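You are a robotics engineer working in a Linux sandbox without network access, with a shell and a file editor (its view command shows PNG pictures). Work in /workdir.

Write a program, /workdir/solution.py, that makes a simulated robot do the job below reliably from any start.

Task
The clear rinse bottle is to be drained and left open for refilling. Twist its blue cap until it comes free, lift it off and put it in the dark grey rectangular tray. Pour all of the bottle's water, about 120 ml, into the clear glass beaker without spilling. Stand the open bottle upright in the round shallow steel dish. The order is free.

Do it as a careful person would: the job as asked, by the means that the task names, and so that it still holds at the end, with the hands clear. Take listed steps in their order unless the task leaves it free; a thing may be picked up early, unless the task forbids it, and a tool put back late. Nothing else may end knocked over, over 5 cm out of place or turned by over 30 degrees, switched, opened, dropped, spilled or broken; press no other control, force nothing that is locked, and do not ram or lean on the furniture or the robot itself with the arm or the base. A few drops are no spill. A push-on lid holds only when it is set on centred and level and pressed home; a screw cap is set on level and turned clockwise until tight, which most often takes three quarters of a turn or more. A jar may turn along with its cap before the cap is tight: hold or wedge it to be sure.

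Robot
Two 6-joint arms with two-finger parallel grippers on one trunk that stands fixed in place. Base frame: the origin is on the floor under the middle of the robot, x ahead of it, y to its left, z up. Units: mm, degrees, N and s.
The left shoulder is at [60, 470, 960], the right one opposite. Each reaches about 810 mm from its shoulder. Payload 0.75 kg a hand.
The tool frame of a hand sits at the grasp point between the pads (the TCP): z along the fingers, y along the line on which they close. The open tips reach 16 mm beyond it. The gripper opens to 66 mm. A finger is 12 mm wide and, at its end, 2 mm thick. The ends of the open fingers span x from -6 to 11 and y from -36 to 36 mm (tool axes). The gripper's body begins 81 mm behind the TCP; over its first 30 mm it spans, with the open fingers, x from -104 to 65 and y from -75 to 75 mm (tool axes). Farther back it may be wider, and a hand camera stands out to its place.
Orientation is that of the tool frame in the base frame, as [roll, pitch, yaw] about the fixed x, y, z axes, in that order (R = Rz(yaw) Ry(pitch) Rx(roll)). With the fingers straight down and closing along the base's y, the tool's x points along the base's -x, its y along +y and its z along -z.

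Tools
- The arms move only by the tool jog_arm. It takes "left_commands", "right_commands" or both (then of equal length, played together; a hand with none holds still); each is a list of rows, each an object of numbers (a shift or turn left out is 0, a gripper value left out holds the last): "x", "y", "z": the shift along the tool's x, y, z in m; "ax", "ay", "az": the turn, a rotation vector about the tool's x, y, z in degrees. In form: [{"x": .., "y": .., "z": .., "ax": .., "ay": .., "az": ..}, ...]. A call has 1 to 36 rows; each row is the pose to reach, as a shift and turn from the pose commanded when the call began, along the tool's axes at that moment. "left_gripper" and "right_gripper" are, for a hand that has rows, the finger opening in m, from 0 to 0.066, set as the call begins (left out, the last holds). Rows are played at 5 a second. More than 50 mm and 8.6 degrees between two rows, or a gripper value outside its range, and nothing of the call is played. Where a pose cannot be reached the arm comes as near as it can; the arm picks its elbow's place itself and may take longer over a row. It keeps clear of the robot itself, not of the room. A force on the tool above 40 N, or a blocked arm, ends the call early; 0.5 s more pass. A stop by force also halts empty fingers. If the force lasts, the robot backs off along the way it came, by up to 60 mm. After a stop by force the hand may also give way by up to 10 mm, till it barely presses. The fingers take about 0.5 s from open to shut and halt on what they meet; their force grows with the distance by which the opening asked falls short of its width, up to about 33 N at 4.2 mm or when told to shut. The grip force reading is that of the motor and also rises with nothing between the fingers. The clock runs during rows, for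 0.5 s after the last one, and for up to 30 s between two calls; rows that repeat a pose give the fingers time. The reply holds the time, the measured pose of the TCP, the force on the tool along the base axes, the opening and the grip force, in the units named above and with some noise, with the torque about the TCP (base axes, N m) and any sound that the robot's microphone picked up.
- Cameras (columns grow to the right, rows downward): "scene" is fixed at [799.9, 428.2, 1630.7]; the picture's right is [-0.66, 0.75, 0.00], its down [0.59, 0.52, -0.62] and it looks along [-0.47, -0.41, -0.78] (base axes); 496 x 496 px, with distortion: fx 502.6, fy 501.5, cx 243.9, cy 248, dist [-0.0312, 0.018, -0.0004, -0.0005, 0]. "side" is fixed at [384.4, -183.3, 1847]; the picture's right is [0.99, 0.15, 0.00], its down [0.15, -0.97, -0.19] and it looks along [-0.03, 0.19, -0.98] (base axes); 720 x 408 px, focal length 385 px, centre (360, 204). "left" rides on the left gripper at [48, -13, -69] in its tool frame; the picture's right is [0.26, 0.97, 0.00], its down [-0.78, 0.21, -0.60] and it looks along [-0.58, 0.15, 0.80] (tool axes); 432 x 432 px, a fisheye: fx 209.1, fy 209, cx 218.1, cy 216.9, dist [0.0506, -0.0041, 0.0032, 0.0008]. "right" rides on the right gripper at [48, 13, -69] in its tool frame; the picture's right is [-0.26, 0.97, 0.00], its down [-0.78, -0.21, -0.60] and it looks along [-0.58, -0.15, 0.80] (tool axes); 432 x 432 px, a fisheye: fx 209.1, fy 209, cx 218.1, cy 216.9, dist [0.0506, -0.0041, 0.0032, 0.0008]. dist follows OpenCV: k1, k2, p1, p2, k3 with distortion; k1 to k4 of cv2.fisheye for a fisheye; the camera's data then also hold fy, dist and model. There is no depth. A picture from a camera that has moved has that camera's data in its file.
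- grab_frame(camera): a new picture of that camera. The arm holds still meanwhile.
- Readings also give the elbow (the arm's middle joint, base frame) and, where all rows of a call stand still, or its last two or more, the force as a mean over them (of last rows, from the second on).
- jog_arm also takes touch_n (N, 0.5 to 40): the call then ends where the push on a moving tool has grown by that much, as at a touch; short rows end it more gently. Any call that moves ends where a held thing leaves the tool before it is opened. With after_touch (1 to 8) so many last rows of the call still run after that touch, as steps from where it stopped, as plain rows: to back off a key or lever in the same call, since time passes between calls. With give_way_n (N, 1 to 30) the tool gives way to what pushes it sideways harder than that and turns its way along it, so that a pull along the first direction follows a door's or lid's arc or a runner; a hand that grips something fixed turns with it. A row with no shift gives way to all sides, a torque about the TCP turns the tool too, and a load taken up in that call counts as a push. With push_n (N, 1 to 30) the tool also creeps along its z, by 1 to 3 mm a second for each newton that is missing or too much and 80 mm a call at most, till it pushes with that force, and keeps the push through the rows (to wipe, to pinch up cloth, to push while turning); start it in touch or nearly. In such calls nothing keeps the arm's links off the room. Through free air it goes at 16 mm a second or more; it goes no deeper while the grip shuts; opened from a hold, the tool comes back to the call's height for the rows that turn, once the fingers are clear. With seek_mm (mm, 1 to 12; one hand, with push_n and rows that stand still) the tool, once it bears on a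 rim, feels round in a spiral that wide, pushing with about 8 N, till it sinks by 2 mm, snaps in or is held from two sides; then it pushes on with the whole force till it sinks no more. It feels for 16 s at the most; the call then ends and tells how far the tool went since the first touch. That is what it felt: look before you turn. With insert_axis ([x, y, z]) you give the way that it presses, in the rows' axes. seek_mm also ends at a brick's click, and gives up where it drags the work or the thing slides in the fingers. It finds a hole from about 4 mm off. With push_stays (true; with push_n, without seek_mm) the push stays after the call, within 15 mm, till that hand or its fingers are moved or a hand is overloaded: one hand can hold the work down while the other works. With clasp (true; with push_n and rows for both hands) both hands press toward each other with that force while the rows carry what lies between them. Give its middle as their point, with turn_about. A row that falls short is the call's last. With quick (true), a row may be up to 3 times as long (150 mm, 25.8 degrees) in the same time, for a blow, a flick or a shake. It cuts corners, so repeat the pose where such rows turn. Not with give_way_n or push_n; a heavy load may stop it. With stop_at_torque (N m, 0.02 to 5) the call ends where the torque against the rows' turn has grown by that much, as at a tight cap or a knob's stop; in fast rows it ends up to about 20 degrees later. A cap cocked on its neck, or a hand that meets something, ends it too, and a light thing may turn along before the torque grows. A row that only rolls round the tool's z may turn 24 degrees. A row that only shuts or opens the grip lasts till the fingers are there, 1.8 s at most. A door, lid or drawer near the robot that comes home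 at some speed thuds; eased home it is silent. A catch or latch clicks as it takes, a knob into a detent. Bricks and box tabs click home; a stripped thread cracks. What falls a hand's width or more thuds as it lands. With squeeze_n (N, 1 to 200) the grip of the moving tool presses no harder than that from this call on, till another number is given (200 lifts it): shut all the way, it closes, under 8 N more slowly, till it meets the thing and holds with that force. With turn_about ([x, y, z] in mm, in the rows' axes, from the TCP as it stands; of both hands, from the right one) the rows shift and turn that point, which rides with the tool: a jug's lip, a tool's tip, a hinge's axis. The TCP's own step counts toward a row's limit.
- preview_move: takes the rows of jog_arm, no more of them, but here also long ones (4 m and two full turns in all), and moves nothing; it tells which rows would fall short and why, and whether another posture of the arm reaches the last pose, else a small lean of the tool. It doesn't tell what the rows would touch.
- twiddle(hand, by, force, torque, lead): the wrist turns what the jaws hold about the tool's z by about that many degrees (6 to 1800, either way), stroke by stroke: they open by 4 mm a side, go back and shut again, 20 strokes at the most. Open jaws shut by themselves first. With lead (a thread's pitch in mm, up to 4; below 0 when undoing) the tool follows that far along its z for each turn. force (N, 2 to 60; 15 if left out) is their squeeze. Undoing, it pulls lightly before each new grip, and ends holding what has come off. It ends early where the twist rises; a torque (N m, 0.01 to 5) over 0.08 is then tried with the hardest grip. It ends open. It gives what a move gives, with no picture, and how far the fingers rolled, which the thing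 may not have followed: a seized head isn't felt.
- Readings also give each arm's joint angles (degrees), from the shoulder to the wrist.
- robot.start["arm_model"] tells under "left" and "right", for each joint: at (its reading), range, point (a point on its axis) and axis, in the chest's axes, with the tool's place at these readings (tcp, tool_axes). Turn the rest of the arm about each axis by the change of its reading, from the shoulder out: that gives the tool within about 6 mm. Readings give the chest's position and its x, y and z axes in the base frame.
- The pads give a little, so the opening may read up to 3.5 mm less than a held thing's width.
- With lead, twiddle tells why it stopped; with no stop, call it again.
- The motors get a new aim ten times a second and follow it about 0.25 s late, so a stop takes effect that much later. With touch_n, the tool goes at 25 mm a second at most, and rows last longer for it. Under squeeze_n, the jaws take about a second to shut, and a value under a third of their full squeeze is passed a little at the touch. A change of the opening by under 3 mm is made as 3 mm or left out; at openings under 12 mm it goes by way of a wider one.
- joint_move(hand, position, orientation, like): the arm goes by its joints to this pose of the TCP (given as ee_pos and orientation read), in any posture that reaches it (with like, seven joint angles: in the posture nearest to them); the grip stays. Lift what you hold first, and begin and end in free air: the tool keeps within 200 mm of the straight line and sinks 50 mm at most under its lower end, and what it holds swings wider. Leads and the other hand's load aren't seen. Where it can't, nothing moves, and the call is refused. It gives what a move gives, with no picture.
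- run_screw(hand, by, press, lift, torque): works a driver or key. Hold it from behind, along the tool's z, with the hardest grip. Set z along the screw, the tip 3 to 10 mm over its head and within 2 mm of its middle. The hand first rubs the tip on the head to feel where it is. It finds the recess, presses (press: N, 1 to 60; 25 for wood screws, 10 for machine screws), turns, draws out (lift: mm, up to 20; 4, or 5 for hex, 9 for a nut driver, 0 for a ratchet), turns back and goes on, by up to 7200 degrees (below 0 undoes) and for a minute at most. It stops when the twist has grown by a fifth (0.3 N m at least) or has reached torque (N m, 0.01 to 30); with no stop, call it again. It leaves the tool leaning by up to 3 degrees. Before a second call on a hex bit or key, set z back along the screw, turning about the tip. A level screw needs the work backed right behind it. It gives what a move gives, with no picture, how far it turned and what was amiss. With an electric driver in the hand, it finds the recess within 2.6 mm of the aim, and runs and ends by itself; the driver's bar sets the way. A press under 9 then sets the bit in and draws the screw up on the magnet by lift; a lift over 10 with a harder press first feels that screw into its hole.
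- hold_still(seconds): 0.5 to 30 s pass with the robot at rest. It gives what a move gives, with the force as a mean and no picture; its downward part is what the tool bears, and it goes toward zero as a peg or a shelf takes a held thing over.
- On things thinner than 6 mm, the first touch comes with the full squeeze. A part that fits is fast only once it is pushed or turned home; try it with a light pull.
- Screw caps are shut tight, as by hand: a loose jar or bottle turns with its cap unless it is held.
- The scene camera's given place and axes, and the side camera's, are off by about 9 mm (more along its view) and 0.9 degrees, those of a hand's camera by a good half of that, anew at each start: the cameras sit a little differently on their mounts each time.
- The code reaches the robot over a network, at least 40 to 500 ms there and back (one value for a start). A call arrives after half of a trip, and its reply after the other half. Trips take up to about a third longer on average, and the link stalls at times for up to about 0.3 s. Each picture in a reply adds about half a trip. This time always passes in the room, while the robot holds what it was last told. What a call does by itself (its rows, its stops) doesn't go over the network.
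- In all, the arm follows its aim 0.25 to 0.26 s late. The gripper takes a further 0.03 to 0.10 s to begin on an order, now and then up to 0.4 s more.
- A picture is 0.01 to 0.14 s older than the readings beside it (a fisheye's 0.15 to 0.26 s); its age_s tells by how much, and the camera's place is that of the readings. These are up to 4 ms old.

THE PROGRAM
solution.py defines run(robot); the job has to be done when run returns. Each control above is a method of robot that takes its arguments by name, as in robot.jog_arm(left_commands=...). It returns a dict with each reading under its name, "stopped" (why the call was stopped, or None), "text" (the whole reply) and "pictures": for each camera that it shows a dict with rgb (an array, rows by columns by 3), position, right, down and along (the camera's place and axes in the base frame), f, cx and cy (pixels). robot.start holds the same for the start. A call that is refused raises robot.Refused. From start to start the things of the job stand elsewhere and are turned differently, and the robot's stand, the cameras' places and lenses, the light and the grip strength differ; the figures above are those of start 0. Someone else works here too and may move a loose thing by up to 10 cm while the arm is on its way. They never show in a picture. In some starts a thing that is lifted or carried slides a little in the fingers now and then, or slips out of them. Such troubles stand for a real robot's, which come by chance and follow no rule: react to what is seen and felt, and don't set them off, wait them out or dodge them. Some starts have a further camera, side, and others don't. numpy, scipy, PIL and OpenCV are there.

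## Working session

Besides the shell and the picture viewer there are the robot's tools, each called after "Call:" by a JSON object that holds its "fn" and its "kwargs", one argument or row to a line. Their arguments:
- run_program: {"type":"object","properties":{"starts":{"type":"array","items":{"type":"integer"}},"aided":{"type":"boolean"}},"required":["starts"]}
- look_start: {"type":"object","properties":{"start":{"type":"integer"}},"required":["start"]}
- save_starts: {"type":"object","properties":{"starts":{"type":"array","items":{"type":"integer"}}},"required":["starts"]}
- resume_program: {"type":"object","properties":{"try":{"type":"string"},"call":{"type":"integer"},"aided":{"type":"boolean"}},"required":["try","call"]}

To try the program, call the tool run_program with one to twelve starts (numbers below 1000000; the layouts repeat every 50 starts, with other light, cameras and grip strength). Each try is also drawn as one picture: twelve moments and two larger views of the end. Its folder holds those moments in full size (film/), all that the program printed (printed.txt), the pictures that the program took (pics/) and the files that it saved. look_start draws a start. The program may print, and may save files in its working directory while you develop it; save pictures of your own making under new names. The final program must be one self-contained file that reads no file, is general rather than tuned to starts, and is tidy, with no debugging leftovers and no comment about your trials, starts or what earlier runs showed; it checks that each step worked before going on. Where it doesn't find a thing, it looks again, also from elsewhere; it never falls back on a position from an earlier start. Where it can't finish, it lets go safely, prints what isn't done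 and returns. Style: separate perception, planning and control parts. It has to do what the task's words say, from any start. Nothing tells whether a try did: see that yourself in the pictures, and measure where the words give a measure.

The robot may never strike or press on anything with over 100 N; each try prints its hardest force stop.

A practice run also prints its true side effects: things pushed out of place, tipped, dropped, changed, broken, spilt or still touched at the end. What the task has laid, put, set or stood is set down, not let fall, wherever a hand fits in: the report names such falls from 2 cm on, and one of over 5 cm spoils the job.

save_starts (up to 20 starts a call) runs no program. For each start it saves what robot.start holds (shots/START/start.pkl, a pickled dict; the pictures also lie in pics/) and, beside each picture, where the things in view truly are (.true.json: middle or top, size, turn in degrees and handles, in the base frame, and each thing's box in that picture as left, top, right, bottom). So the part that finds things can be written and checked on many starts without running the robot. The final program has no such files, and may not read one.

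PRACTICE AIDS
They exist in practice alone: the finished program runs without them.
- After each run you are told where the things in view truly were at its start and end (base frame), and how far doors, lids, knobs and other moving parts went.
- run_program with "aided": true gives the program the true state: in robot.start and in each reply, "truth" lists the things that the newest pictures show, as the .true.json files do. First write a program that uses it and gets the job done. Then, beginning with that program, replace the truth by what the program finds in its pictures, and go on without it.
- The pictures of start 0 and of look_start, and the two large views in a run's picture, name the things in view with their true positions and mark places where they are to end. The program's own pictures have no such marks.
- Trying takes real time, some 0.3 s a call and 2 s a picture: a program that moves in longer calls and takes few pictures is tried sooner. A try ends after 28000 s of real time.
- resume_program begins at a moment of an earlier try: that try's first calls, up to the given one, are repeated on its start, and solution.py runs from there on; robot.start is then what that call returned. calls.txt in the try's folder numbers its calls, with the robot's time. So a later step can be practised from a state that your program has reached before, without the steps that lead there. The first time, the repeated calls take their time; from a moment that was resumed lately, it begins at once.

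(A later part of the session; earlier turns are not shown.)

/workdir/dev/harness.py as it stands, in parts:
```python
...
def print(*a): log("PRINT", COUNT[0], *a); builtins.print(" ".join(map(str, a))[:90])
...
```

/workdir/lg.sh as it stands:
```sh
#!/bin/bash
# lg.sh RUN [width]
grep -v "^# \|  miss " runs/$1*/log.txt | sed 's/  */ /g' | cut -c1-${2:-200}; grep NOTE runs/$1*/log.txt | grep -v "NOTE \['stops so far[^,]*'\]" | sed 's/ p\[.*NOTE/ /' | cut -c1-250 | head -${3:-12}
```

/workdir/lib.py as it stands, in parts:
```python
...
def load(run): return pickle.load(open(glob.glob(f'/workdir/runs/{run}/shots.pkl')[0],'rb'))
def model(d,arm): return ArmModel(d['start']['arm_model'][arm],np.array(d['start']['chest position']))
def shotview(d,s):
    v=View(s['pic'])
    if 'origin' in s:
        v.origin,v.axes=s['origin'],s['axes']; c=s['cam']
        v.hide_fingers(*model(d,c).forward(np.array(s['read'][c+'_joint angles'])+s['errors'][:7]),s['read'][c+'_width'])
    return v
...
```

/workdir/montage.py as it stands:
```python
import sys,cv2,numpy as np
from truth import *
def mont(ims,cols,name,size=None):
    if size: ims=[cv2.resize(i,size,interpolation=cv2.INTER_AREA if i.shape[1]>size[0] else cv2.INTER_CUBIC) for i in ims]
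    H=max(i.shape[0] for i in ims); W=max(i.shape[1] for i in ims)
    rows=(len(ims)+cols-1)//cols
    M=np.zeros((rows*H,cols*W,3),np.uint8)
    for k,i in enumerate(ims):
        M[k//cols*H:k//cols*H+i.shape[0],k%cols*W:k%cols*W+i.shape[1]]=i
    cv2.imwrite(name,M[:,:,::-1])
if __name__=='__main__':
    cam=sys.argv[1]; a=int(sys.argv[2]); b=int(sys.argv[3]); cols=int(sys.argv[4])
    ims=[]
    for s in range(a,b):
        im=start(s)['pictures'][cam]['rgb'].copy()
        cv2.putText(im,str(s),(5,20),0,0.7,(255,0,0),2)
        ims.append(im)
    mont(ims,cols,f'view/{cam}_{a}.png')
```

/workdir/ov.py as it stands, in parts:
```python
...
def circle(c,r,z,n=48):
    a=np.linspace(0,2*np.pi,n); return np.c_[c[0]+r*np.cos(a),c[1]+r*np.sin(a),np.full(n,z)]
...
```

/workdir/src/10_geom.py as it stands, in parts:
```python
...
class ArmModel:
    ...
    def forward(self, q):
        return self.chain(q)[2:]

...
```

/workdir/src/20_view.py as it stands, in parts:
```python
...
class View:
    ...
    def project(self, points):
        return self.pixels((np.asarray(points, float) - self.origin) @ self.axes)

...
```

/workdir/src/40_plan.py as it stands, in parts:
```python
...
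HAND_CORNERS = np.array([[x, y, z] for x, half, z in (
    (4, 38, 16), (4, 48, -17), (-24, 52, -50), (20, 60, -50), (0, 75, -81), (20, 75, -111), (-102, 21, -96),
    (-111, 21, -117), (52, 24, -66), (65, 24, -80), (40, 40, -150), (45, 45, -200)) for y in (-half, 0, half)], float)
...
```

Call:
{"fn": "run_program", "kwargs": {
  "starts": [7,8,11,23,16],
  "aided": true
}}

```text
start 7: the program ran to its end; ended at 349 s after 125 calls; force stops 0; side effects: none; picture: runs/022_start7/film.png
truly, at the start (base frame, mm): lab bottle middle [500.0, 105.0, 848.0], turned -46.0 degrees; cap middle [500.0, 105.0, 909.0], turned -46.0 degrees; cap tray top [416.0, -256.0, 784.0], turned 96.0 degrees; lab beaker middle [334.0, -55.0, 827.0], turned -27.0 degrees; nut dish top [409.0, 295.0, 794.0], turned 58.0 degrees; cap tray middle [416.0, -256.0, 792.0], turned 96.0 degrees; emergency stop button middle [664.0, 875.0, 1060.0], slid to 0.0 (shut 0.0, open 8.0); reset button middle [682.0, 860.0, 1150.0], slid to -0.0 (shut 0.0, open 4.0); call switch middle [679.0, 930.0, 975.0], turned to 0.0 degrees (shut 0.0, open 90.0); recall button middle [682.0, 930.0, 1150.0], slid to -0.0 (shut 0.0, open 4.0); nut driver middle [580.0, -250.0, 795.0], turned -82.0 degrees; index card middle [610.0, -30.0, 781.0], turned -87.0 degrees
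truly, at the end (base frame, mm): lab bottle middle [417.0, 291.0, 862.0], turned -35.0 degrees; cap middle [417.0, -255.0, 797.0], turned -63.0 degrees; cap tray top [416.0, -256.0, 784.0], turned 96.0 degrees; lab beaker middle [334.0, -55.0, 827.0], turned -27.0 degrees; nut dish top [409.0, 295.0, 794.0], turned 58.0 degrees; steel parts dish middle [409.0, 295.0, 801.0], turned 58.0 degrees; cap tray middle [416.0, -256.0, 792.0], turned 96.0 degrees; suspension bush middle [600.0, 360.0, 800.0], turned -90.0 degrees; felt wiping block middle [590.0, 240.0, 789.0], turned -80.0 degrees; suspension bush middle [600.0, 425.0, 800.0], turned -90.0 degrees; nut driver middle [580.0, -250.0, 795.0], turned -82.0 degrees; suspension bush middle [600.0, 490.0, 800.0], turned -90.0 degrees; left bench drawer middle [429.0, 350.0, 673.0], slid to 0.0 (shut 0.0, open 340.0); scan button middle [610.0, -545.0, 819.0], slid to -0.0 (shut 0.0, open 3.0); barcode scanner middle [610.0, -520.0, 798.0], turned -90.0 degrees; torch middle [710.0, -250.0, 802.0], turned -96.0 degrees
truly, parts that move: emergency stop button slides from 0 (shut) to 8 (open) mm: 0 at the start, 0 to 0 on the way, 0 at the end; reset button slides from 0 (shut) to 4 (open) mm: -0 at the start, -0 to -0 on the way, -0 at the end; call switch turns from 0 (shut) to 90 (open) degrees: 0 at the start, 0 to 0 on the way, 0 at the end; recall button slides from 0 (shut) to 4 (open) mm: -0 at the start, -0 to -0 on the way, -0 at the end; scan button slides from 0 (shut) to 3 (open) mm: -0 at the start, -0 to -0 on the way, -0 at the end; right bench drawer slides from 0 (shut) to 340 (open) mm: 0 at the start, 0 to 0 on the way, 0 at the end; left bench drawer slides from 0 (shut) to 340 (open) mm: 0 at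 the start, 0 to 0 on the way, 0 at the end; parts scale tare button slides from 0 (shut) to 2 (open) mm: -0 at the start, -0 to -0 on the way, -0 at the end
Done: the cap is in the tray, the water in the beaker and the open bottle in the dish.

start 8: the program ran to its end; ended at 394 s after 171 calls; force stops 0; side effects: spilled 94 ml or g; something was spilt; picture: runs/022_start8/film.png
truly, at the start (base frame, mm): lab bottle middle [505.0, 18.0, 848.0], turned 37.0 degrees; cap middle [505.0, 18.0, 909.0], turned 37.0 degrees; cap tray top [471.0, -419.0, 784.0], turned 66.0 degrees; lab beaker middle [471.0, -213.0, 827.0], turned -109.0 degrees; nut dish top [403.0, 192.0, 794.0], turned -166.0 degrees; steel parts dish middle [403.0, 192.0, 801.0], turned -166.0 degrees; cap tray middle [471.0, -419.0, 792.0], turned 66.0 degrees
truly, at the end (base frame, mm): lab bottle middle [407.0, 191.0, 862.0], turned 42.0 degrees; cap middle [472.0, -418.0, 797.0], turned 0.0 degrees; cap tray top [471.0, -419.0, 784.0], turned 66.0 degrees; lab beaker middle [474.0, -214.0, 827.0], turned -94.0 degrees; nut dish top [403.0, 192.0, 794.0], turned -166.0 degrees; steel parts dish middle [403.0, 192.0, 801.0], turned -166.0 degrees; cap tray middle [471.0, -419.0, 792.0], turned 66.0 degrees; nut driver middle [630.0, -300.0, 795.0], turned -82.0 degrees; suspension bush middle [650.0, 310.0, 800.0], turned -90.0 degrees; suspension bush middle [650.0, 375.0, 800.0], turned -90.0 degrees; felt wiping block middle [640.0, 190.0, 789.0], turned -80.0 degrees; suspension bush middle [650.0, 440.0, 800.0], turned -90.0 degrees; right bench drawer middle [479.0, -300.0, 673.0], slid to 0.0 (shut 0.0, open 340.0); left bench drawer middle [479.0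, 300.0, 673.0], slid to 0.0 (shut 0.0, open 340.0)
truly, parts that move: right bench drawer slides from 0 (shut) to 340 (open) mm: 0 at the start, 0 to 0 on the way, 0 at the end; left bench drawer slides from 0 (shut) to 340 (open) mm: 0 at the start, 0 to 0 on the way, 0 at the end; scan button slides from 0 (shut) to 3 (open) mm: -0 at the start, -0 to -0 on the way, -0 at the end
Done: the cap is in the tray, the water in the beaker and the open bottle in the dish.

start 11: the program ran to its end; ended at 421 s after 200 calls; force stops 0; side effects: none; picture: runs/022_start11/film.png
truly, at the start (base frame, mm): lab bottle middle [316.0, 31.0, 848.0], turned -51.0 degrees; cap middle [316.0, 31.0, 909.0], turned -51.0 degrees; cap tray top [309.0, -367.0, 784.0], turned 123.0 degrees; lab beaker middle [395.0, -169.0, 827.0], turned -67.0 degrees; nut dish top [356.0, 246.0, 794.0], turned -94.0 degrees; steel parts dish middle [356.0, 246.0, 801.0], turned -94.0 degrees; cap tray middle [309.0, -367.0, 792.0], turned 123.0 degrees; felt wiping block middle [540.0, 190.0, 789.0], turned -80.0 degrees; index card middle [560.0, -80.0, 781.0], turned -87.0 degrees; nut driver middle [530.0, -300.0, 795.0], turned -82.0 degrees
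truly, at the end (base frame, mm): lab bottle middle [358.0, 258.0, 862.0], turned -7.0 degrees; cap middle [309.0, -364.0, 797.0], turned -53.0 degrees; cap tray top [309.0, -367.0, 784.0], turned 123.0 degrees; lab beaker middle [394.0, -171.0, 827.0], turned -55.0 degrees; nut dish top [356.0, 246.0, 794.0], turned -94.0 degrees; steel parts dish middle [356.0, 246.0, 801.0], turned -94.0 degrees; nut driver middle [530.0, -300.0, 795.0], turned -82.0 degrees; cap tray middle [309.0, -367.0, 792.0], turned 123.0 degrees; suspension bush middle [550.0, 310.0, 800.0], turned -90.0 degrees; suspension bush middle [550.0, 375.0, 800.0], turned -90.0 degrees; felt wiping block middle [540.0, 190.0, 789.0], turned -80.0 degrees; suspension bush middle [550.0, 440.0, 800.0], turned -90.0 degrees; torch middle [660.0, -300.0, 802.0], turned -96.0 degrees; press lever middle [722.0, 555.0, 1139.0], turned to -0.0 degrees (shut 0.0, open 110.0); scan button middle [560.0, -595.0, 819.0], slid to -0.0 (shut 0.0, open 3.0); index card middle [560.0, -80.0, 781.0], turned -87.0 degrees
truly, parts that move: scan button slides from 0 (shut) to 3 (open) mm: -0 at the start, -0 to -0 on the way, -0 at the end; right bench drawer slides from 0 (shut) to 340 (open) mm: 0 at the start, 0 to 0 on the way, 0 at the end; parts scale tare button slides from 0 (shut) to 2 (open) mm: -0 at the start, -0 to -0 on the way, -0 at the end; press lever turns from 0 (shut) to 110 (open) degrees: -0 at the start, -0 to -0 on the way, -0 at the end; left bench drawer slides from 0 (shut) to 340 (open) mm: 0 at the start, 0 to 0 on the way, 0 at the end
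pour: nothing was felt under the held thing
Done: the cap is in the tray, the water in the beaker and the open bottle in the dish.

start 23: the program ran to its end; ended at 445 s after 173 calls; force stops 0; side effects: none; picture: runs/022_start23/film.png
truly, at the start (base frame, mm): lab bottle middle [484.0, 0.0, 848.0], turned -16.0 degrees; cap middle [484.0, 0.0, 909.0], turned -16.0 degrees; cap tray top [416.0, -456.0, 784.0], turned -38.0 degrees; lab beaker middle [479.0, -165.0, 827.0], turned 5.0 degrees; nut dish top [457.0, 210.0, 794.0], turned -179.0 degrees; steel parts dish middle [457.0, 210.0, 801.0], turned -179.0 degrees; cap tray middle [416.0, -456.0, 792.0], turned -38.0 degrees
truly, at the end (base frame, mm): lab bottle middle [460.0, 204.0, 862.0], turned 2.0 degrees; cap middle [417.0, -456.0, 797.0], turned -56.0 degrees; cap tray top [416.0, -456.0, 784.0], turned -38.0 degrees; lab beaker middle [483.0, -168.0, 827.0], turned 14.0 degrees; nut dish top [457.0, 210.0, 794.0], turned -179.0 degrees; steel parts dish middle [457.0, 210.0, 801.0], turned -179.0 degrees; cap tray middle [416.0, -456.0, 792.0], turned -38.0 degrees; nut driver middle [630.0, -300.0, 795.0], turned -82.0 degrees; suspension bush middle [650.0, 310.0, 800.0], turned -90.0 degrees; suspension bush middle [650.0, 375.0, 800.0], turned -90.0 degrees; felt wiping block middle [640.0, 190.0, 789.0], turned -80.0 degrees; suspension bush middle [650.0, 440.0, 800.0], turned -90.0 degrees; right bench drawer middle [479.0, -300.0, 673.0], slid to 0.0 (shut 0.0, open 340.0); left bench drawer middle [479.0, 300.0, 673.0], slid to 0.0 (shut 0.0, open 340.0)
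truly, parts that move: right bench drawer slides from 0 (shut) to 340 (open) mm: 0 at the start, 0 to 0 on the way, 0 at the end; left bench drawer slides from 0 (shut) to 340 (open) mm: 0 at the start, 0 to 0 on the way, 0 at the end; scan button slides from 0 (shut) to 3 (open) mm: -0 at the start, -0 to -0 on the way, -0 at the end
Done: the cap is in the tray, the water in the beaker and the open bottle in the dish.

start 16: the program ran to its end; ended at 284 s after 123 calls; force stops 0; side effects: none; picture: runs/022_start16/film.png
truly, at the start (base frame, mm): lab bottle middle [507.0, -30.0, 848.0], turned -75.0 degrees; cap middle [507.0, -30.0, 909.0], turned -75.0 degrees; cap tray top [366.0, -304.0, 784.0], turned -165.0 degrees; lab beaker middle [346.0, -114.0, 827.0], turned -38.0 degrees; nut dish top [426.0, 241.0, 794.0], turned -170.0 degrees; cap tray middle [366.0, -304.0, 792.0], turned -165.0 degrees; steel parts dish middle [426.0, 241.0, 801.0], turned -170.0 degrees
truly, at the end (base frame, mm): lab bottle middle [424.0, 246.0, 862.0], turned -59.0 degrees; cap middle [367.0, -303.0, 797.0], turned -86.0 degrees; cap tray top [366.0, -304.0, 784.0], turned -165.0 degrees; lab beaker middle [348.0, -117.0, 827.0], turned -40.0 degrees; nut dish top [426.0, 241.0, 794.0], turned -170.0 degrees; steel parts dish middle [426.0, 241.0, 801.0], turned -170.0 degrees; cap tray middle [366.0, -304.0, 792.0], turned -165.0 degrees; suspension bush middle [600.0, 310.0, 800.0], turned -90.0 degrees; felt wiping block middle [590.0, 190.0, 789.0], turned -80.0 degrees; suspension bush middle [600.0, 375.0, 800.0], turned -90.0 degrees; nut driver middle [580.0, -300.0, 795.0], turned -82.0 degrees; suspension bush middle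 [600.0, 440.0, 800.0], turned -90.0 degrees; left bench drawer middle [429.0, 300.0, 673.0], slid to 0.0 (shut 0.0, open 340.0); parts scale tare button middle [744.0, 305.0, 799.0], slid to -0.0 (shut 0.0, open 2.0); torch middle [710.0, -300.0, 802.0], turned -96.0 degrees; right bench drawer middle [429.0, -300.0, 673.0], slid to 0.0 (shut 0.0, open 340.0)
truly, parts that move: right bench drawer slides from 0 (shut) to 340 (open) mm: 0 at the start, 0 to 0 on the way, 0 at the end; scan button slides from 0 (shut) to 3 (open) mm: -0 at the start, -0 to -0 on the way, -0 at the end; left bench drawer slides from 0 (shut) to 340 (open) mm: 0 at the start, 0 to 0 on the way, 0 at the end; parts scale tare button slides from 0 (shut) to 2 (open) mm: -0 at the start, -0 to -0 on the way, -0 at the end
Done: the cap is in the tray, the water in the beaker and the open bottle in the dish.
```

```bash
cd /workdir && ./lg.sh 022_start8 190 | grep -v "seen" | head -80
```

```text
STEP survey 0 0.0
 FOLD 1 left 49 9.0 [ 0. -8.5 0. 13.6 0. -5.2 0. ]
STEP take_bottle 18 27.1
 TRUTH 33 lab bottle table [505. 18. 848.] -> left [ 13.9 -2. -24.1] tilt 0 w 61.8 66.0
STEP unscrew 34 58.9
 refit capped bottle q1.00 left over [-3. -2.6 1.3] slid 2.219999999999979
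 refit capped bottle q1.00 left over [ 1.2 0.5 -0. ] slid 2.219999999999979
 TRUTH 44 cap right [-3.1 2.8 12.4] -> right [-2.3 -2. 12.6] tilt 1 w 61.2 45.6
 TRUTH 69 cap right [-2. 1.8 14.2] -> right [-2.1 -2.7 13.1] tilt 1 w 61.2 45.6
cap_lifts [-0.3 -0.8 12. ] [0. 0. 0.] 45.6
STEP stow_cap 71 157.9
 TRUTH 72 cap right [-2.1 -2.7 13.1] -> right [ 1.1 2.6 12.3] tilt 1 w 61.2 45.6
cap in hand [ 2.2 -0.8 10.4] 0.8684473282251602 0.6610169491525424 1.2999397995107904
cap in hand [ 2.4 -0.5 10.5] 0.8407141032971834 0.6440677966101694 0.587965197730186
cap let go [-0.9 0.3 0.2] 0.9613817505917307
STEP pour 86 191.3
 TRUTH 88 lab bottle left [ 13.9 -2. -24.1] -> left [ 19.6 -2.2 -30.8] tilt 5 w 60.0 66.0
STEP move_beaker 88 199.7
 TRUTH 96 lab beaker table [ 471. -213. 827.] -> table [ 469. -217. 828.] tilt 0 w 60.0 2.1
 TRUTH 97 lab beaker table [ 469. -217. 828.] -> table [ 470. -216. 847.] tilt 1 w 60.0 2.1
 TRUTH 98 lab beaker table [ 470. -216. 847.] -> table [ 405. -107. 846.] tilt 0 w 60.0 2.1
 TRUTH 99 lab beaker table [ 405. -107. 846.] -> table [ 402. -107. 842.] tilt 0 w 60.0 2.1
 TRUTH 100 lab beaker table [ 402. -107. 842.] -> table [ 402. -108. 839.] tilt 0 w 60.0 2.1
 TRUTH 101 lab beaker table [ 402. -108. 839.] -> table [ 403. -107. 830.] tilt 0 w 60.0 2.1
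 TRUTH 104 lab beaker table [ 403. -107. 830.] -> table [ 404. -106. 827.] tilt 0 w 60.0 32.4
STEP pour 109 240.6
 TRUTH 110 lab bottle left [ 19.6 -2.2 -30.8] -> left [ 23.6 -2.2 -34.7] tilt 30 w 59.1 66.0
 LIP 113 tilt 49 50 fwd/side/up [-16.9 -13.7 120.5] mouth err [ -0.5 -10. 7.6]
 refit open bottle q0.78 left over [ 3.4 -1.6 -9.4] slid 9.989999999999984
 rim [-0.5 -0.1 1.2] mouth q0.78
 LIP 115 tilt 60 59 fwd/side/up [-16.8 -6.2 64.9] mouth err [ -3.8 -11.9 3.7]
 refit open bottle q0.89 left over [5.8 1.2 0.7] slid 9.989999999999984
 rim [-0.3 -0.5 1.5] mouth q0.89
 LIP 117 tilt 65 64 fwd/side/up [-11.1 -4.4 65.5] mouth err [-0.6 -6.8 1.8]
 refit open bottle q0.92 left over [-1.2 -0.2 0.1] slid 9.989999999999984
 rim [0.6 0. 0.2] mouth q0.92
 TRUTH 118 lab beaker table [ 404. -106. 827.] -> table [ 408. -104. 828.] tilt 1 w 59.1 66.0
 TRUTH 119 lab beaker table [ 408. -104. 828.] -> table [ 427. -111. 836.] tilt 29 w 58.8 66.0
 LIP 120 tilt 90 89 fwd/side/up [ 1.7 -20.2 47.4] mouth err [-1.4 -7.3 -1.1]
 TRUTH 121 lab beaker table [ 427. -111. 836.] -> table [ 432. -150. 827.] tilt 0 w 58.8 66.0
 LIP 124 tilt 135 135 fwd/side/up [ -9. -56.6 62.1] mouth err [ 0.5 -6.1 -2.9]
STEP stand_bottle 131 315.0
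 TRUTH 142 lab bottle left [ 23.6 -2.2 -34.7] -> table [407. 191. 862.] tilt 0 w 66.0 66.0
STEP return_beaker 146 345.4
 FOLD 146 left 56 9.0 [ 0. -4.5 0. 7.3 0. -2.8 0. ]
STEP move_beaker 149 352.0
 TRUTH 159 lab beaker table [ 432. -150. 827.] -> table [ 431. -153. 828.] tilt 0 w 66.0 2.4
 TRUTH 160 lab beaker table [ 431. -153. 828.] -> table [ 433. -151. 847.] tilt 1 w 66.0 2.1
 TRUTH 161 lab beaker table [ 433. -151. 847.] -> table [ 474. -215. 838.] tilt 1 w 66.0 2.1
 TRUTH 162 lab beaker table [ 474. -215. 838.] -> table [ 474. -215. 834.] tilt 1 w 66.0 2.1
 TRUTH 163 lab beaker table [ 474. -215. 834.] -> table [ 472. -216. 832.] tilt 1 w 66.0 2.1
 TRUTH 164 lab beaker table [ 472. -216. 832.] -> table [ 473. -214. 828.] tilt 1 w 66.0 2.1
PRINT 171 Done: the cap is in the tray, the water in the beaker and the open bottle in the dish.
END 171 cap-tray [1. 1. 5.] bottle-dish [ 4. -1. 61.] tilt 0
```

```bash
cd /workdir && for s in 7 11 23 16; do echo == $s; ./lg.sh 022_start$s 170 | grep  "refit\|LIP\|PRINT\|FOLD\| rim"; done; cat shw.py
```

```text
== 7
 FOLD 0 right 48 9.0 [ 0. -9.2 0. 14.8 0. -5.6 0. ]
 refit capped bottle q1.00 left over [-0.5 -1.1 -0.7] slid 0.0
 refit capped bottle q0.98 left over [-0. 0.4 -0.8] slid 0.0
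 LIP 93 tilt 50 50 fwd/side/up [-13.3 -3.7 125.4] mouth err [-9.6 -1.9 0.4]
 refit open bottle q0.72 left over [ 2.2 -0.4 -0.5] slid 0.0
 rim [-0.7 -1.4 1.5] mouth q0.72
 LIP 95 tilt 60 61 fwd/side/up [-10.5 1.5 55.9] mouth err [-8.5 -0.3 -0.1]
 refit open bottle q0.94 left over [-2.3 -1.8 -0.2] slid 0.0
 rim [-0.8 -0.8 1.3] mouth q0.94
 LIP 97 tilt 66 66 fwd/side/up [-14.5 -0.1 54.7] mouth err [-11.4 -2.9 -1.2]
 refit open bottle q0.88 left over [-1.3 0.1 0.4] slid 0.0
 rim [-0.3 -0.8 0.2] mouth q0.88
 LIP 100 tilt 91 91 fwd/side/up [-14.3 -3.4 33.3] mouth err [-10.1 -4.2 -0.7]
 LIP 104 tilt 135 136 fwd/side/up [-11.7 -4.9 28. ] mouth err [-9.1 -2.2 -2.4]
PRINT 125 Done: the cap is in the tray, the water in the beaker and the open bottle in the dish.
== 11
 FOLD 1 left 51 9.0 [ 0. -7.1 0. 11.5 0. -4.4 0. ]
 refit capped bottle q1.00 left over [-2.1 -1.4 0.4] slid 0.0
 refit capped bottle q1.00 left over [-0.1 0.6 0.9] slid 0.0
PRINT 105 pour: nothing was felt under the held thing
 FOLD 108 right 57 9.0 [ 0. -3.7 0. 6. 0. -2.3 0. ]
 FOLD 139 right 57 9.0 [ 0. -3.5 0. 5.7 0. -2.2 0. ]
 LIP 146 tilt 50 50 fwd/side/up [-14.7 -7.3 125.5] mouth err [-3.7 -9.9 2.8]
 refit open bottle q0.74 left over [ 3.3 -3.2 -1.1] slid 0.0
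 rim [-2. -2.9 1.7] mouth q0.74
 LIP 148 tilt 61 61 fwd/side/up [-7.6 1.3 55.7] mouth err [-1.1 -5.6 -2. ]
 refit open bottle q0.90 left over [-0.2 -0.1 1.2] slid 0.0
 rim [-0.5 -2.6 2. ] mouth q0.90
 LIP 150 tilt 65 66 fwd/side/up [-9.2 0.6 52.9] mouth err [-1. -7.1 -2.2]
 refit open bottle q0.87 left over [ 0.9 -0.4 -0.1] slid 0.0
 rim [-0.4 -1.9 2. ] mouth q0.87
 LIP 153 tilt 90 91 fwd/side/up [-6.5 -1.5 41.5] mouth err [ 1.3 -6. -2.4]
 LIP 157 tilt 135 136 fwd/side/up [-4.5 -2.8 25. ] mouth err [ 4. -4. 2.2]
PRINT 200 Done: the cap is in the tray, the water in the beaker and the open bottle in the dish.
== 23
 FOLD 1 left 46 9.0 [ 0. -10.3 0. 16.6 0. -6.3 0. ]
 refit capped bottle q1.00 left over [-1. -1.4 2.3] slid 0.0
 refit capped bottle q0.97 left over [ 1. -0.3 -0.9] slid 0.0
 LIP 114 tilt 50 49 fwd/side/up [-15.5 -5.5 128.2] mouth err [ 4.2 -1.1 -0.8]
 refit open bottle q0.88 left over [-3.1 1.9 -2.3] slid 0.0
 rim [-1.2 -1.1 1.8] mouth q0.88
 LIP 116 tilt 60 60 fwd/side/up [-18.3 1.9 54.9] mouth err [ 1.2 -1.2 2.2]
 refit open bottle q1.00 left over [-0.7 0.6 -0.5] slid 0.0
 rim [-1.2 -0.6 1.3] mouth q1.00
 LIP 118 tilt 65 65 fwd/side/up [-18.4 0.7 54.9] mouth err [-0.8 -2.3 2.5]
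 refit open bottle q0.88 left over [ 6.7 -0.7 2.3] slid 0.0
 rim [-0.9 -0.8 0.6] mouth q0.88
 LIP 121 tilt 90 90 fwd/side/up [-9.9 -3.5 43.8] mouth err [6.3 2.4 0.7]
 LIP 125 tilt 135 135 fwd/side/up [-11. -3.1 26. ] mouth err [4.3 1.7 4.6]
 FOLD 170 right 54 9.0 [ 0. -5.5 0. 8.9 0. -3.4 0. ]
PRINT 173 Done: the cap is in the tray, the water in the beaker and the open bottle in the dish.
== 16
 FOLD 1 left 52 9.0 [ 0. -7.1 0. 11.4 0. -4.3 0. ]
 refit capped bottle q1.00 left over [ -4.7 -13.8 -1.6] slid 0.0
 refit capped bottle q1.00 left over [0.5 0.4 0.2] slid 0.0
 LIP 91 tilt 50 50 fwd/side/up [-14.1 -9.1 134.3] mouth err [ 2.3 -2.6 -7.6]
 refit open bottle q0.73 left over [-1.9 6. -2.5] slid 0.0
 rim [-1.7 -2.5 3.5] mouth q0.73
 LIP 93 tilt 61 61 fwd/side/up [-8.3 0.5 53.7] mouth err [-0.2 -0.3 -1.2]
 refit open bottle q0.86 left over [-1.3 -1.4 0.5] slid 0.0
 rim [ 0.3 -1.7 2.4] mouth q0.86
 LIP 95 tilt 66 66 fwd/side/up [-12. 0.1 54.6] mouth err [-1.9 -3.3 -2.1]
 refit open bottle q0.79 left over [ 0.6 -0.4 0.1] slid 0.0
 rim [-0. -1.7 1.9] mouth q0.79
 LIP 98 tilt 90 91 fwd/side/up [ 1.1 -3.4 42.1] mouth err [ 3.1 -0.9 -6.8]
 LIP 102 tilt 135 135 fwd/side/up [ 8. -8.9 28. ] mouth err [11.4 3. -5.8]
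PRINT 123 Done: the cap is in the tray, the water in the beaker and the open bottle in the dish.
import sys,glob,pickle,cv2
from montage import mont
# shw.py cols size RUN/call[:x:y:w] ...
cols=int(sys.argv[1]); size=int(sys.argv[2]); ims=[]; run=None
for a in sys.argv[3:]:
    if '/' in a:
        run,a=a.split('/'); S=pickle.load(open(glob.glob(f'runs/{run}/shots.pkl')[0],'rb'))['shots']
    a=a.split(':'); s=[s for s in S if s['n']==int(a[0])][0] if int(a[0])>0 else S[int(a[0])]; im=s['pic']['rgb']
    if len(a)>1: x,y,w=map(int,a[1:]); im=im[y:y+w,x:x+w]
    im=cv2.resize(im,(size,size),interpolation=cv2.INTER_CUBIC if size>im.shape[0] else cv2.INTER_AREA).copy(); cv2.putText(im,f"{run[-7:]} {s['n']} {s['cam']}",(5,20),0,0.5,(255,0,0),2); ims.append(im)
mont(ims,cols,'view/a.png')
```

```bash
cd /workdir && grep -n "^# 11[0-9]\|^# 12[0-4]" -A1 runs/022_start8/log.txt | cut -c1-220 | grep -v "^--"; python3 shw.py 3 500 022_start8/113 115 117 120 124
```

```text
210:# 110 jog_arm  246.5  l n25 p[488.7 22.9 995.3] q[49.2 26.4 0.0 101.8 17.5 -33.1 -42.5] F[-11.9 14.8 -1.8] w59.1 g31.6 
211-  TRUTH 110 lab bottle left [ 19.6  -2.2 -30.8] -> left [ 23.6  -2.2 -34.7] tilt 30 w 59.1 66.0
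212:# 111 jog_arm  252.0  l n24 p[469.8 -83.5 974.0] q[58.4 40.9 0.0 81.0 34.4 -32.0 -78.7] F[-0.4 3.2 -4.6] w59.1 g31.4 
213-     miss [0.1 1.  0.7] [-0.3  0.3  0.1] at [475.8 -79.8 978.9]
214:# 112 joint_move  254.0  r n0 p[328.6 -188.4 1028.5] q[46.3 -13.5 0.0 116.9 0.2 43.3 -2.2] F[11.5 10.9 4.0] w66.0 g0.1 
215:# 113 grab_frame right   
216-  LIP 113 tilt 49 50 fwd/side/up [-16.9 -13.7 120.5] mouth err [ -0.5 -10.    7.6]
220:# 114 jog_arm  258.6  l n15 p[485.1 -92.8 927.0] q[58.5 49.0 0.0 74.7 37.5 -34.0 -90.5] F[2.6 -4.4 -5.4] w59.1 g31.2 
221-     miss [ 0.1 -0.6  2.9] [-0.6  0.1  0.3] at [488.5 -90.9 931.9]
222:# 115 grab_frame right   
223-  LIP 115 tilt 60 59 fwd/side/up [-16.8  -6.2  64.9] mouth err [ -3.8 -11.9   3.7]
227:# 116 jog_arm  262.4  l n9 p[481.5 -99.2 933.3] q[58.4 49.2 0.0 74.3 32.7 -34.5 -91.8] F[1.5 -1.2 -6.6] w59.1 g30.8 
228-     miss [0.  0.1 0. ] [0.  0.1 0.1] at [485.1 -97.6 938.8]
229:# 117 grab_frame right   
230-  LIP 117 tilt 65 64 fwd/side/up [-11.1  -4.4  65.5] mouth err [-0.6 -6.8  1.8]
234:# 118 jog_arm  265.9  l n8 p[482.4 -98.8 938.1] q[58.5 49.4 0.0 74.3 32.0 -36.6 -94.8] F[-1.6 3.4 -1.0] w59.1 g31.8 
235-  TRUTH 118 lab beaker table [ 404. -106.  827.] -> table [ 408. -104.  828.] tilt 1 w 59.1 66.0
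237:# 119 jog_arm  272.1  l n27 p[480.2 -101.2 939.3] q[58.3 51.1 0.0 74.2 25.9 -41.4 -109.9] F[3.1 -5.2 -8.4] w58.8 g31.3 
238-  TRUTH 119 lab beaker table [ 408. -104.  828.] -> table [ 427. -111.  836.] tilt 29 w 58.8 66.0
240:# 120 grab_frame right   
241-  LIP 120 tilt 90 89 fwd/side/up [  1.7 -20.2  47.4] mouth err [-1.4 -7.3 -1.1]
242:# 121 jog_arm  277.6  l n22 p[467.4 -109.7 972.2] q[58.3 50.0 0.0 74.5 17.1 -46.3 -127.1] F[12.4 -17.7 -12.1] w58.8 g31.1 
243-  TRUTH 121 lab beaker table [ 427. -111.  836.] -> table [ 432. -150.  827.] tilt 0 w 58.8 66.0
244:# 122 jog_arm  282.5  l n21 p[449.2 -121.3 987.3] q[58.3 49.8 0.0 74.6 8.0 -49.1 -140.5] F[-5.2 7.8 -1.2] w58.8 g30.9 
245-     miss [-1.2  0.5  7.9] [-0.6 -0.5 -0.2] at [ 452.1 -119.   993.9]
246:# 123 hold_still  286.2  
247:# 124 grab_frame right   
248-  LIP 124 tilt 135 135 fwd/side/up [ -9.  -56.6  62.1] mouth err [ 0.5 -6.1 -2.9]
```

View /workdir/view/a.png

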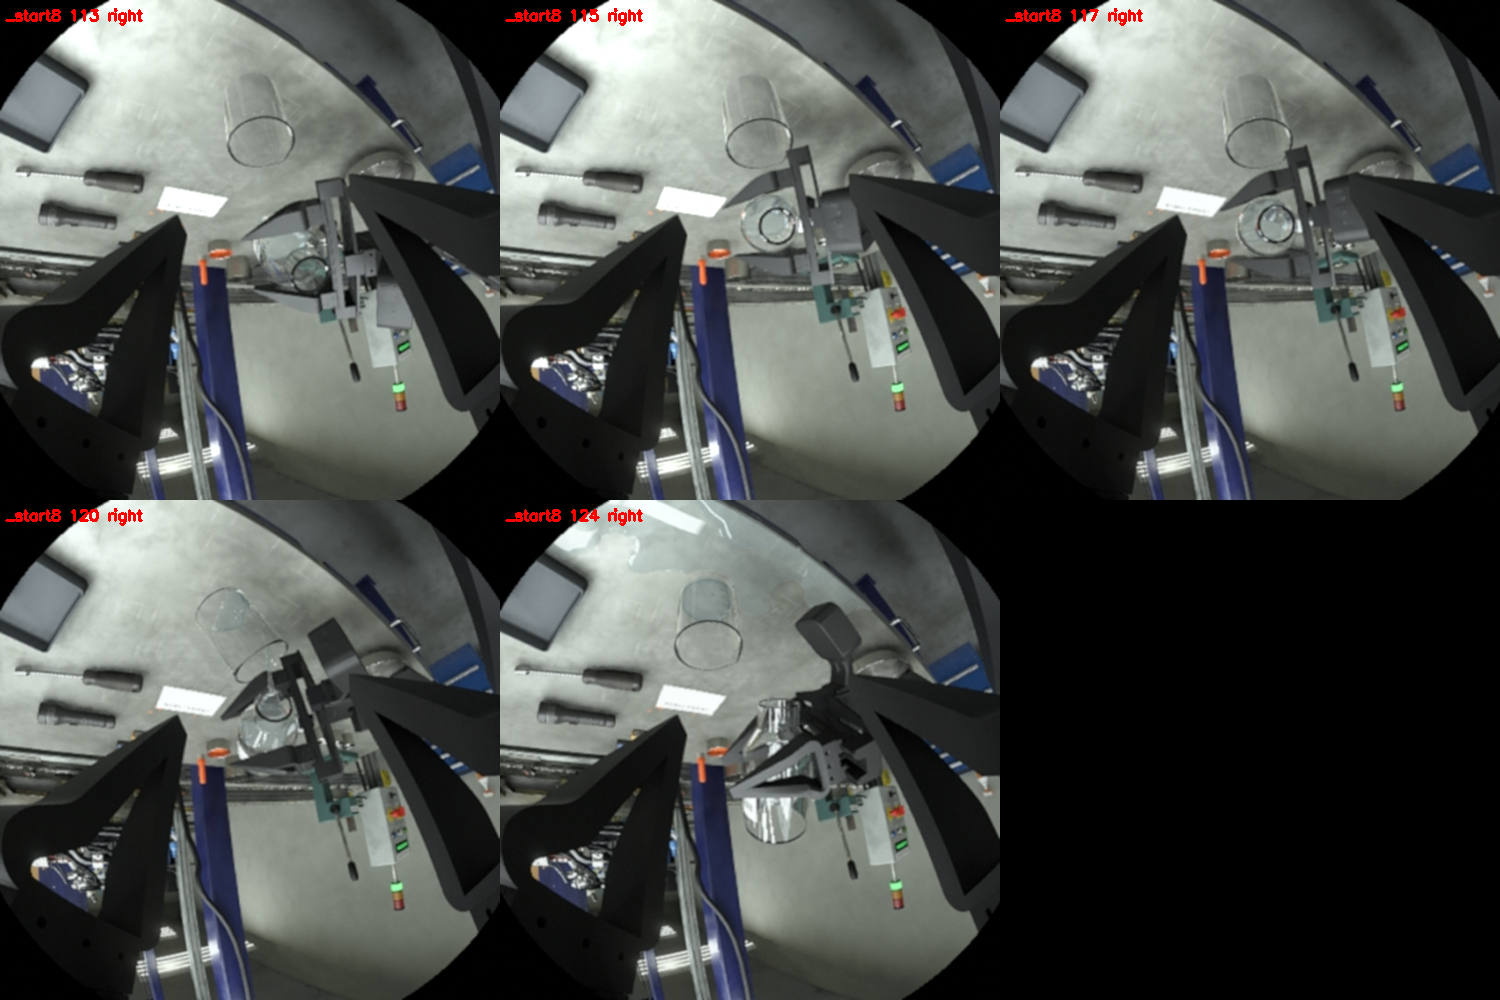

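```bash
cd /workdir && cat lib.py && python3 - <<'E'
import pickle,glob
D=pickle.load(open('runs/022_start8/shots.pkl','rb'))
print([ (s['n'],s['cam']) for s in D['shots']])
print(D['shots'][5].keys())
E
```

```text
import glob,pickle,time,sys
for f in sorted(glob.glob('/workdir/src/[01234]*.py')): exec(compile(open(f).read(),f,'exec'))
from montage import mont
np.set_printoptions(precision=1,suppress=True,linewidth=200)
def rpy(r): return Rotation.from_euler('xyz',r,degrees=True).as_matrix()
def draw(im,s,col=(255,0,0),k=1):
    for c,_,_ in s.shape.edges(s.view,(s.view.origin-s.place)@s.axes):
        for p in (s.view.project(s.place+c@s.axes.T)+.5)*k-.5: cv2.circle(im,tuple(np.round(p*16).astype(int).clip(-9999,99999)),12,col,-1,cv2.LINE_AA,4)
def load(run): return pickle.load(open(glob.glob(f'/workdir/runs/{run}/shots.pkl')[0],'rb'))
def model(d,arm): return ArmModel(d['start']['arm_model'][arm],np.array(d['start']['chest position']))
def shotview(d,s):
    v=View(s['pic'])
    if 'origin' in s:
        v.origin,v.axes=s['origin'],s['axes']; c=s['cam']
        v.hide_fingers(*model(d,c).forward(np.array(s['read'][c+'_joint angles'])+s['errors'][:7]),s['read'][c+'_width'])
    return v
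def crop(v,point,sights,w=110,k=3,text=''):
    im=cv2.resize(v.rgb,None,fx=k,fy=k,interpolation=cv2.INTER_CUBIC).copy()
    for s,col in sights: draw(im,s,col,k)
    x,y=((v.project(point)-w/2).clip(0,np.array(v.rgb.shape[1::-1])-w)*k).astype(int); im=im[y:y+w*k,x:x+w*k].copy()
    cv2.putText(im,text,(3,14),0,0.45,(255,255,0),1); return im
[(5, 'left'), (7, 'left'), (8, 'right'), (10, 'left'), (13, 'right'), (15, 'right'), (17, 'right'), (20, 'left'), (23, 'left'), (26, 'left'), (30, 'left'), (37, 'right'), (39, 'right'), (73, 'right'), (75, 'right'), (82, 'right'), (85, 'right'), (90, 'right'), (92, 'right'), (108, 'right'), (113, 'right'), (115, 'right'), (117, 'right'), (120, 'right'), (124, 'right'), (133, 'scene'), (146, 'left'), (151, 'right'), (153, 'right'), (170, 'right')]
dict_keys(['cam', 'pic', 'n', 'read', 'truth', 'step', 'origin', 'axes', 'errors', 'mount'])
```

```bash
cd /workdir && cat > t_rail.py <<'E'
from lib import *
ims=[]
for run,ns in (('022_start8',(113,117,120,124)),('022_start23',(118,121,125)),('022_start7',(97,100))):
    d=load(run); m=model(d,'left'); S=d['shots']
    for n in ns:
        s=[s for s in S if s['n']==n][0]; e=[t for t in S if t['n']>n and t['cam']=='left'][0]['errors']
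        v=shotview(d,s); p,R=m.forward(np.array(s['read']['left_joint angles'])+e[:7])
        k=4; im=cv2.resize(v.rgb,None,fx=k,fy=k,interpolation=cv2.INTER_CUBIC); im=(255*(im/255)**0.6).astype(np.uint8).copy()
        P=lambda x:((v.project(p+np.array(x,float)@R.T)+.5)*k-.5).astype(np.int32)
        for c in HAND_CORNERS: cv2.circle(im,tuple(P(c)),3,(255,0,0),-1)
        for z,col in ((-81,(0,255,0)),):
            cv2.polylines(im,[P([[x,y,z] for x,y in ((-20,-75),(20,-75),(20,75),(-20,75))])],True,col,1)
        x,y=(P([-20,0,-60])-75*k).clip(0); ims.append(im[y:y+150*k,x:x+150*k].copy())
mont(ims,3,'view/a.png')
E
python3 t_rail.py
```

```text
(no output)
```

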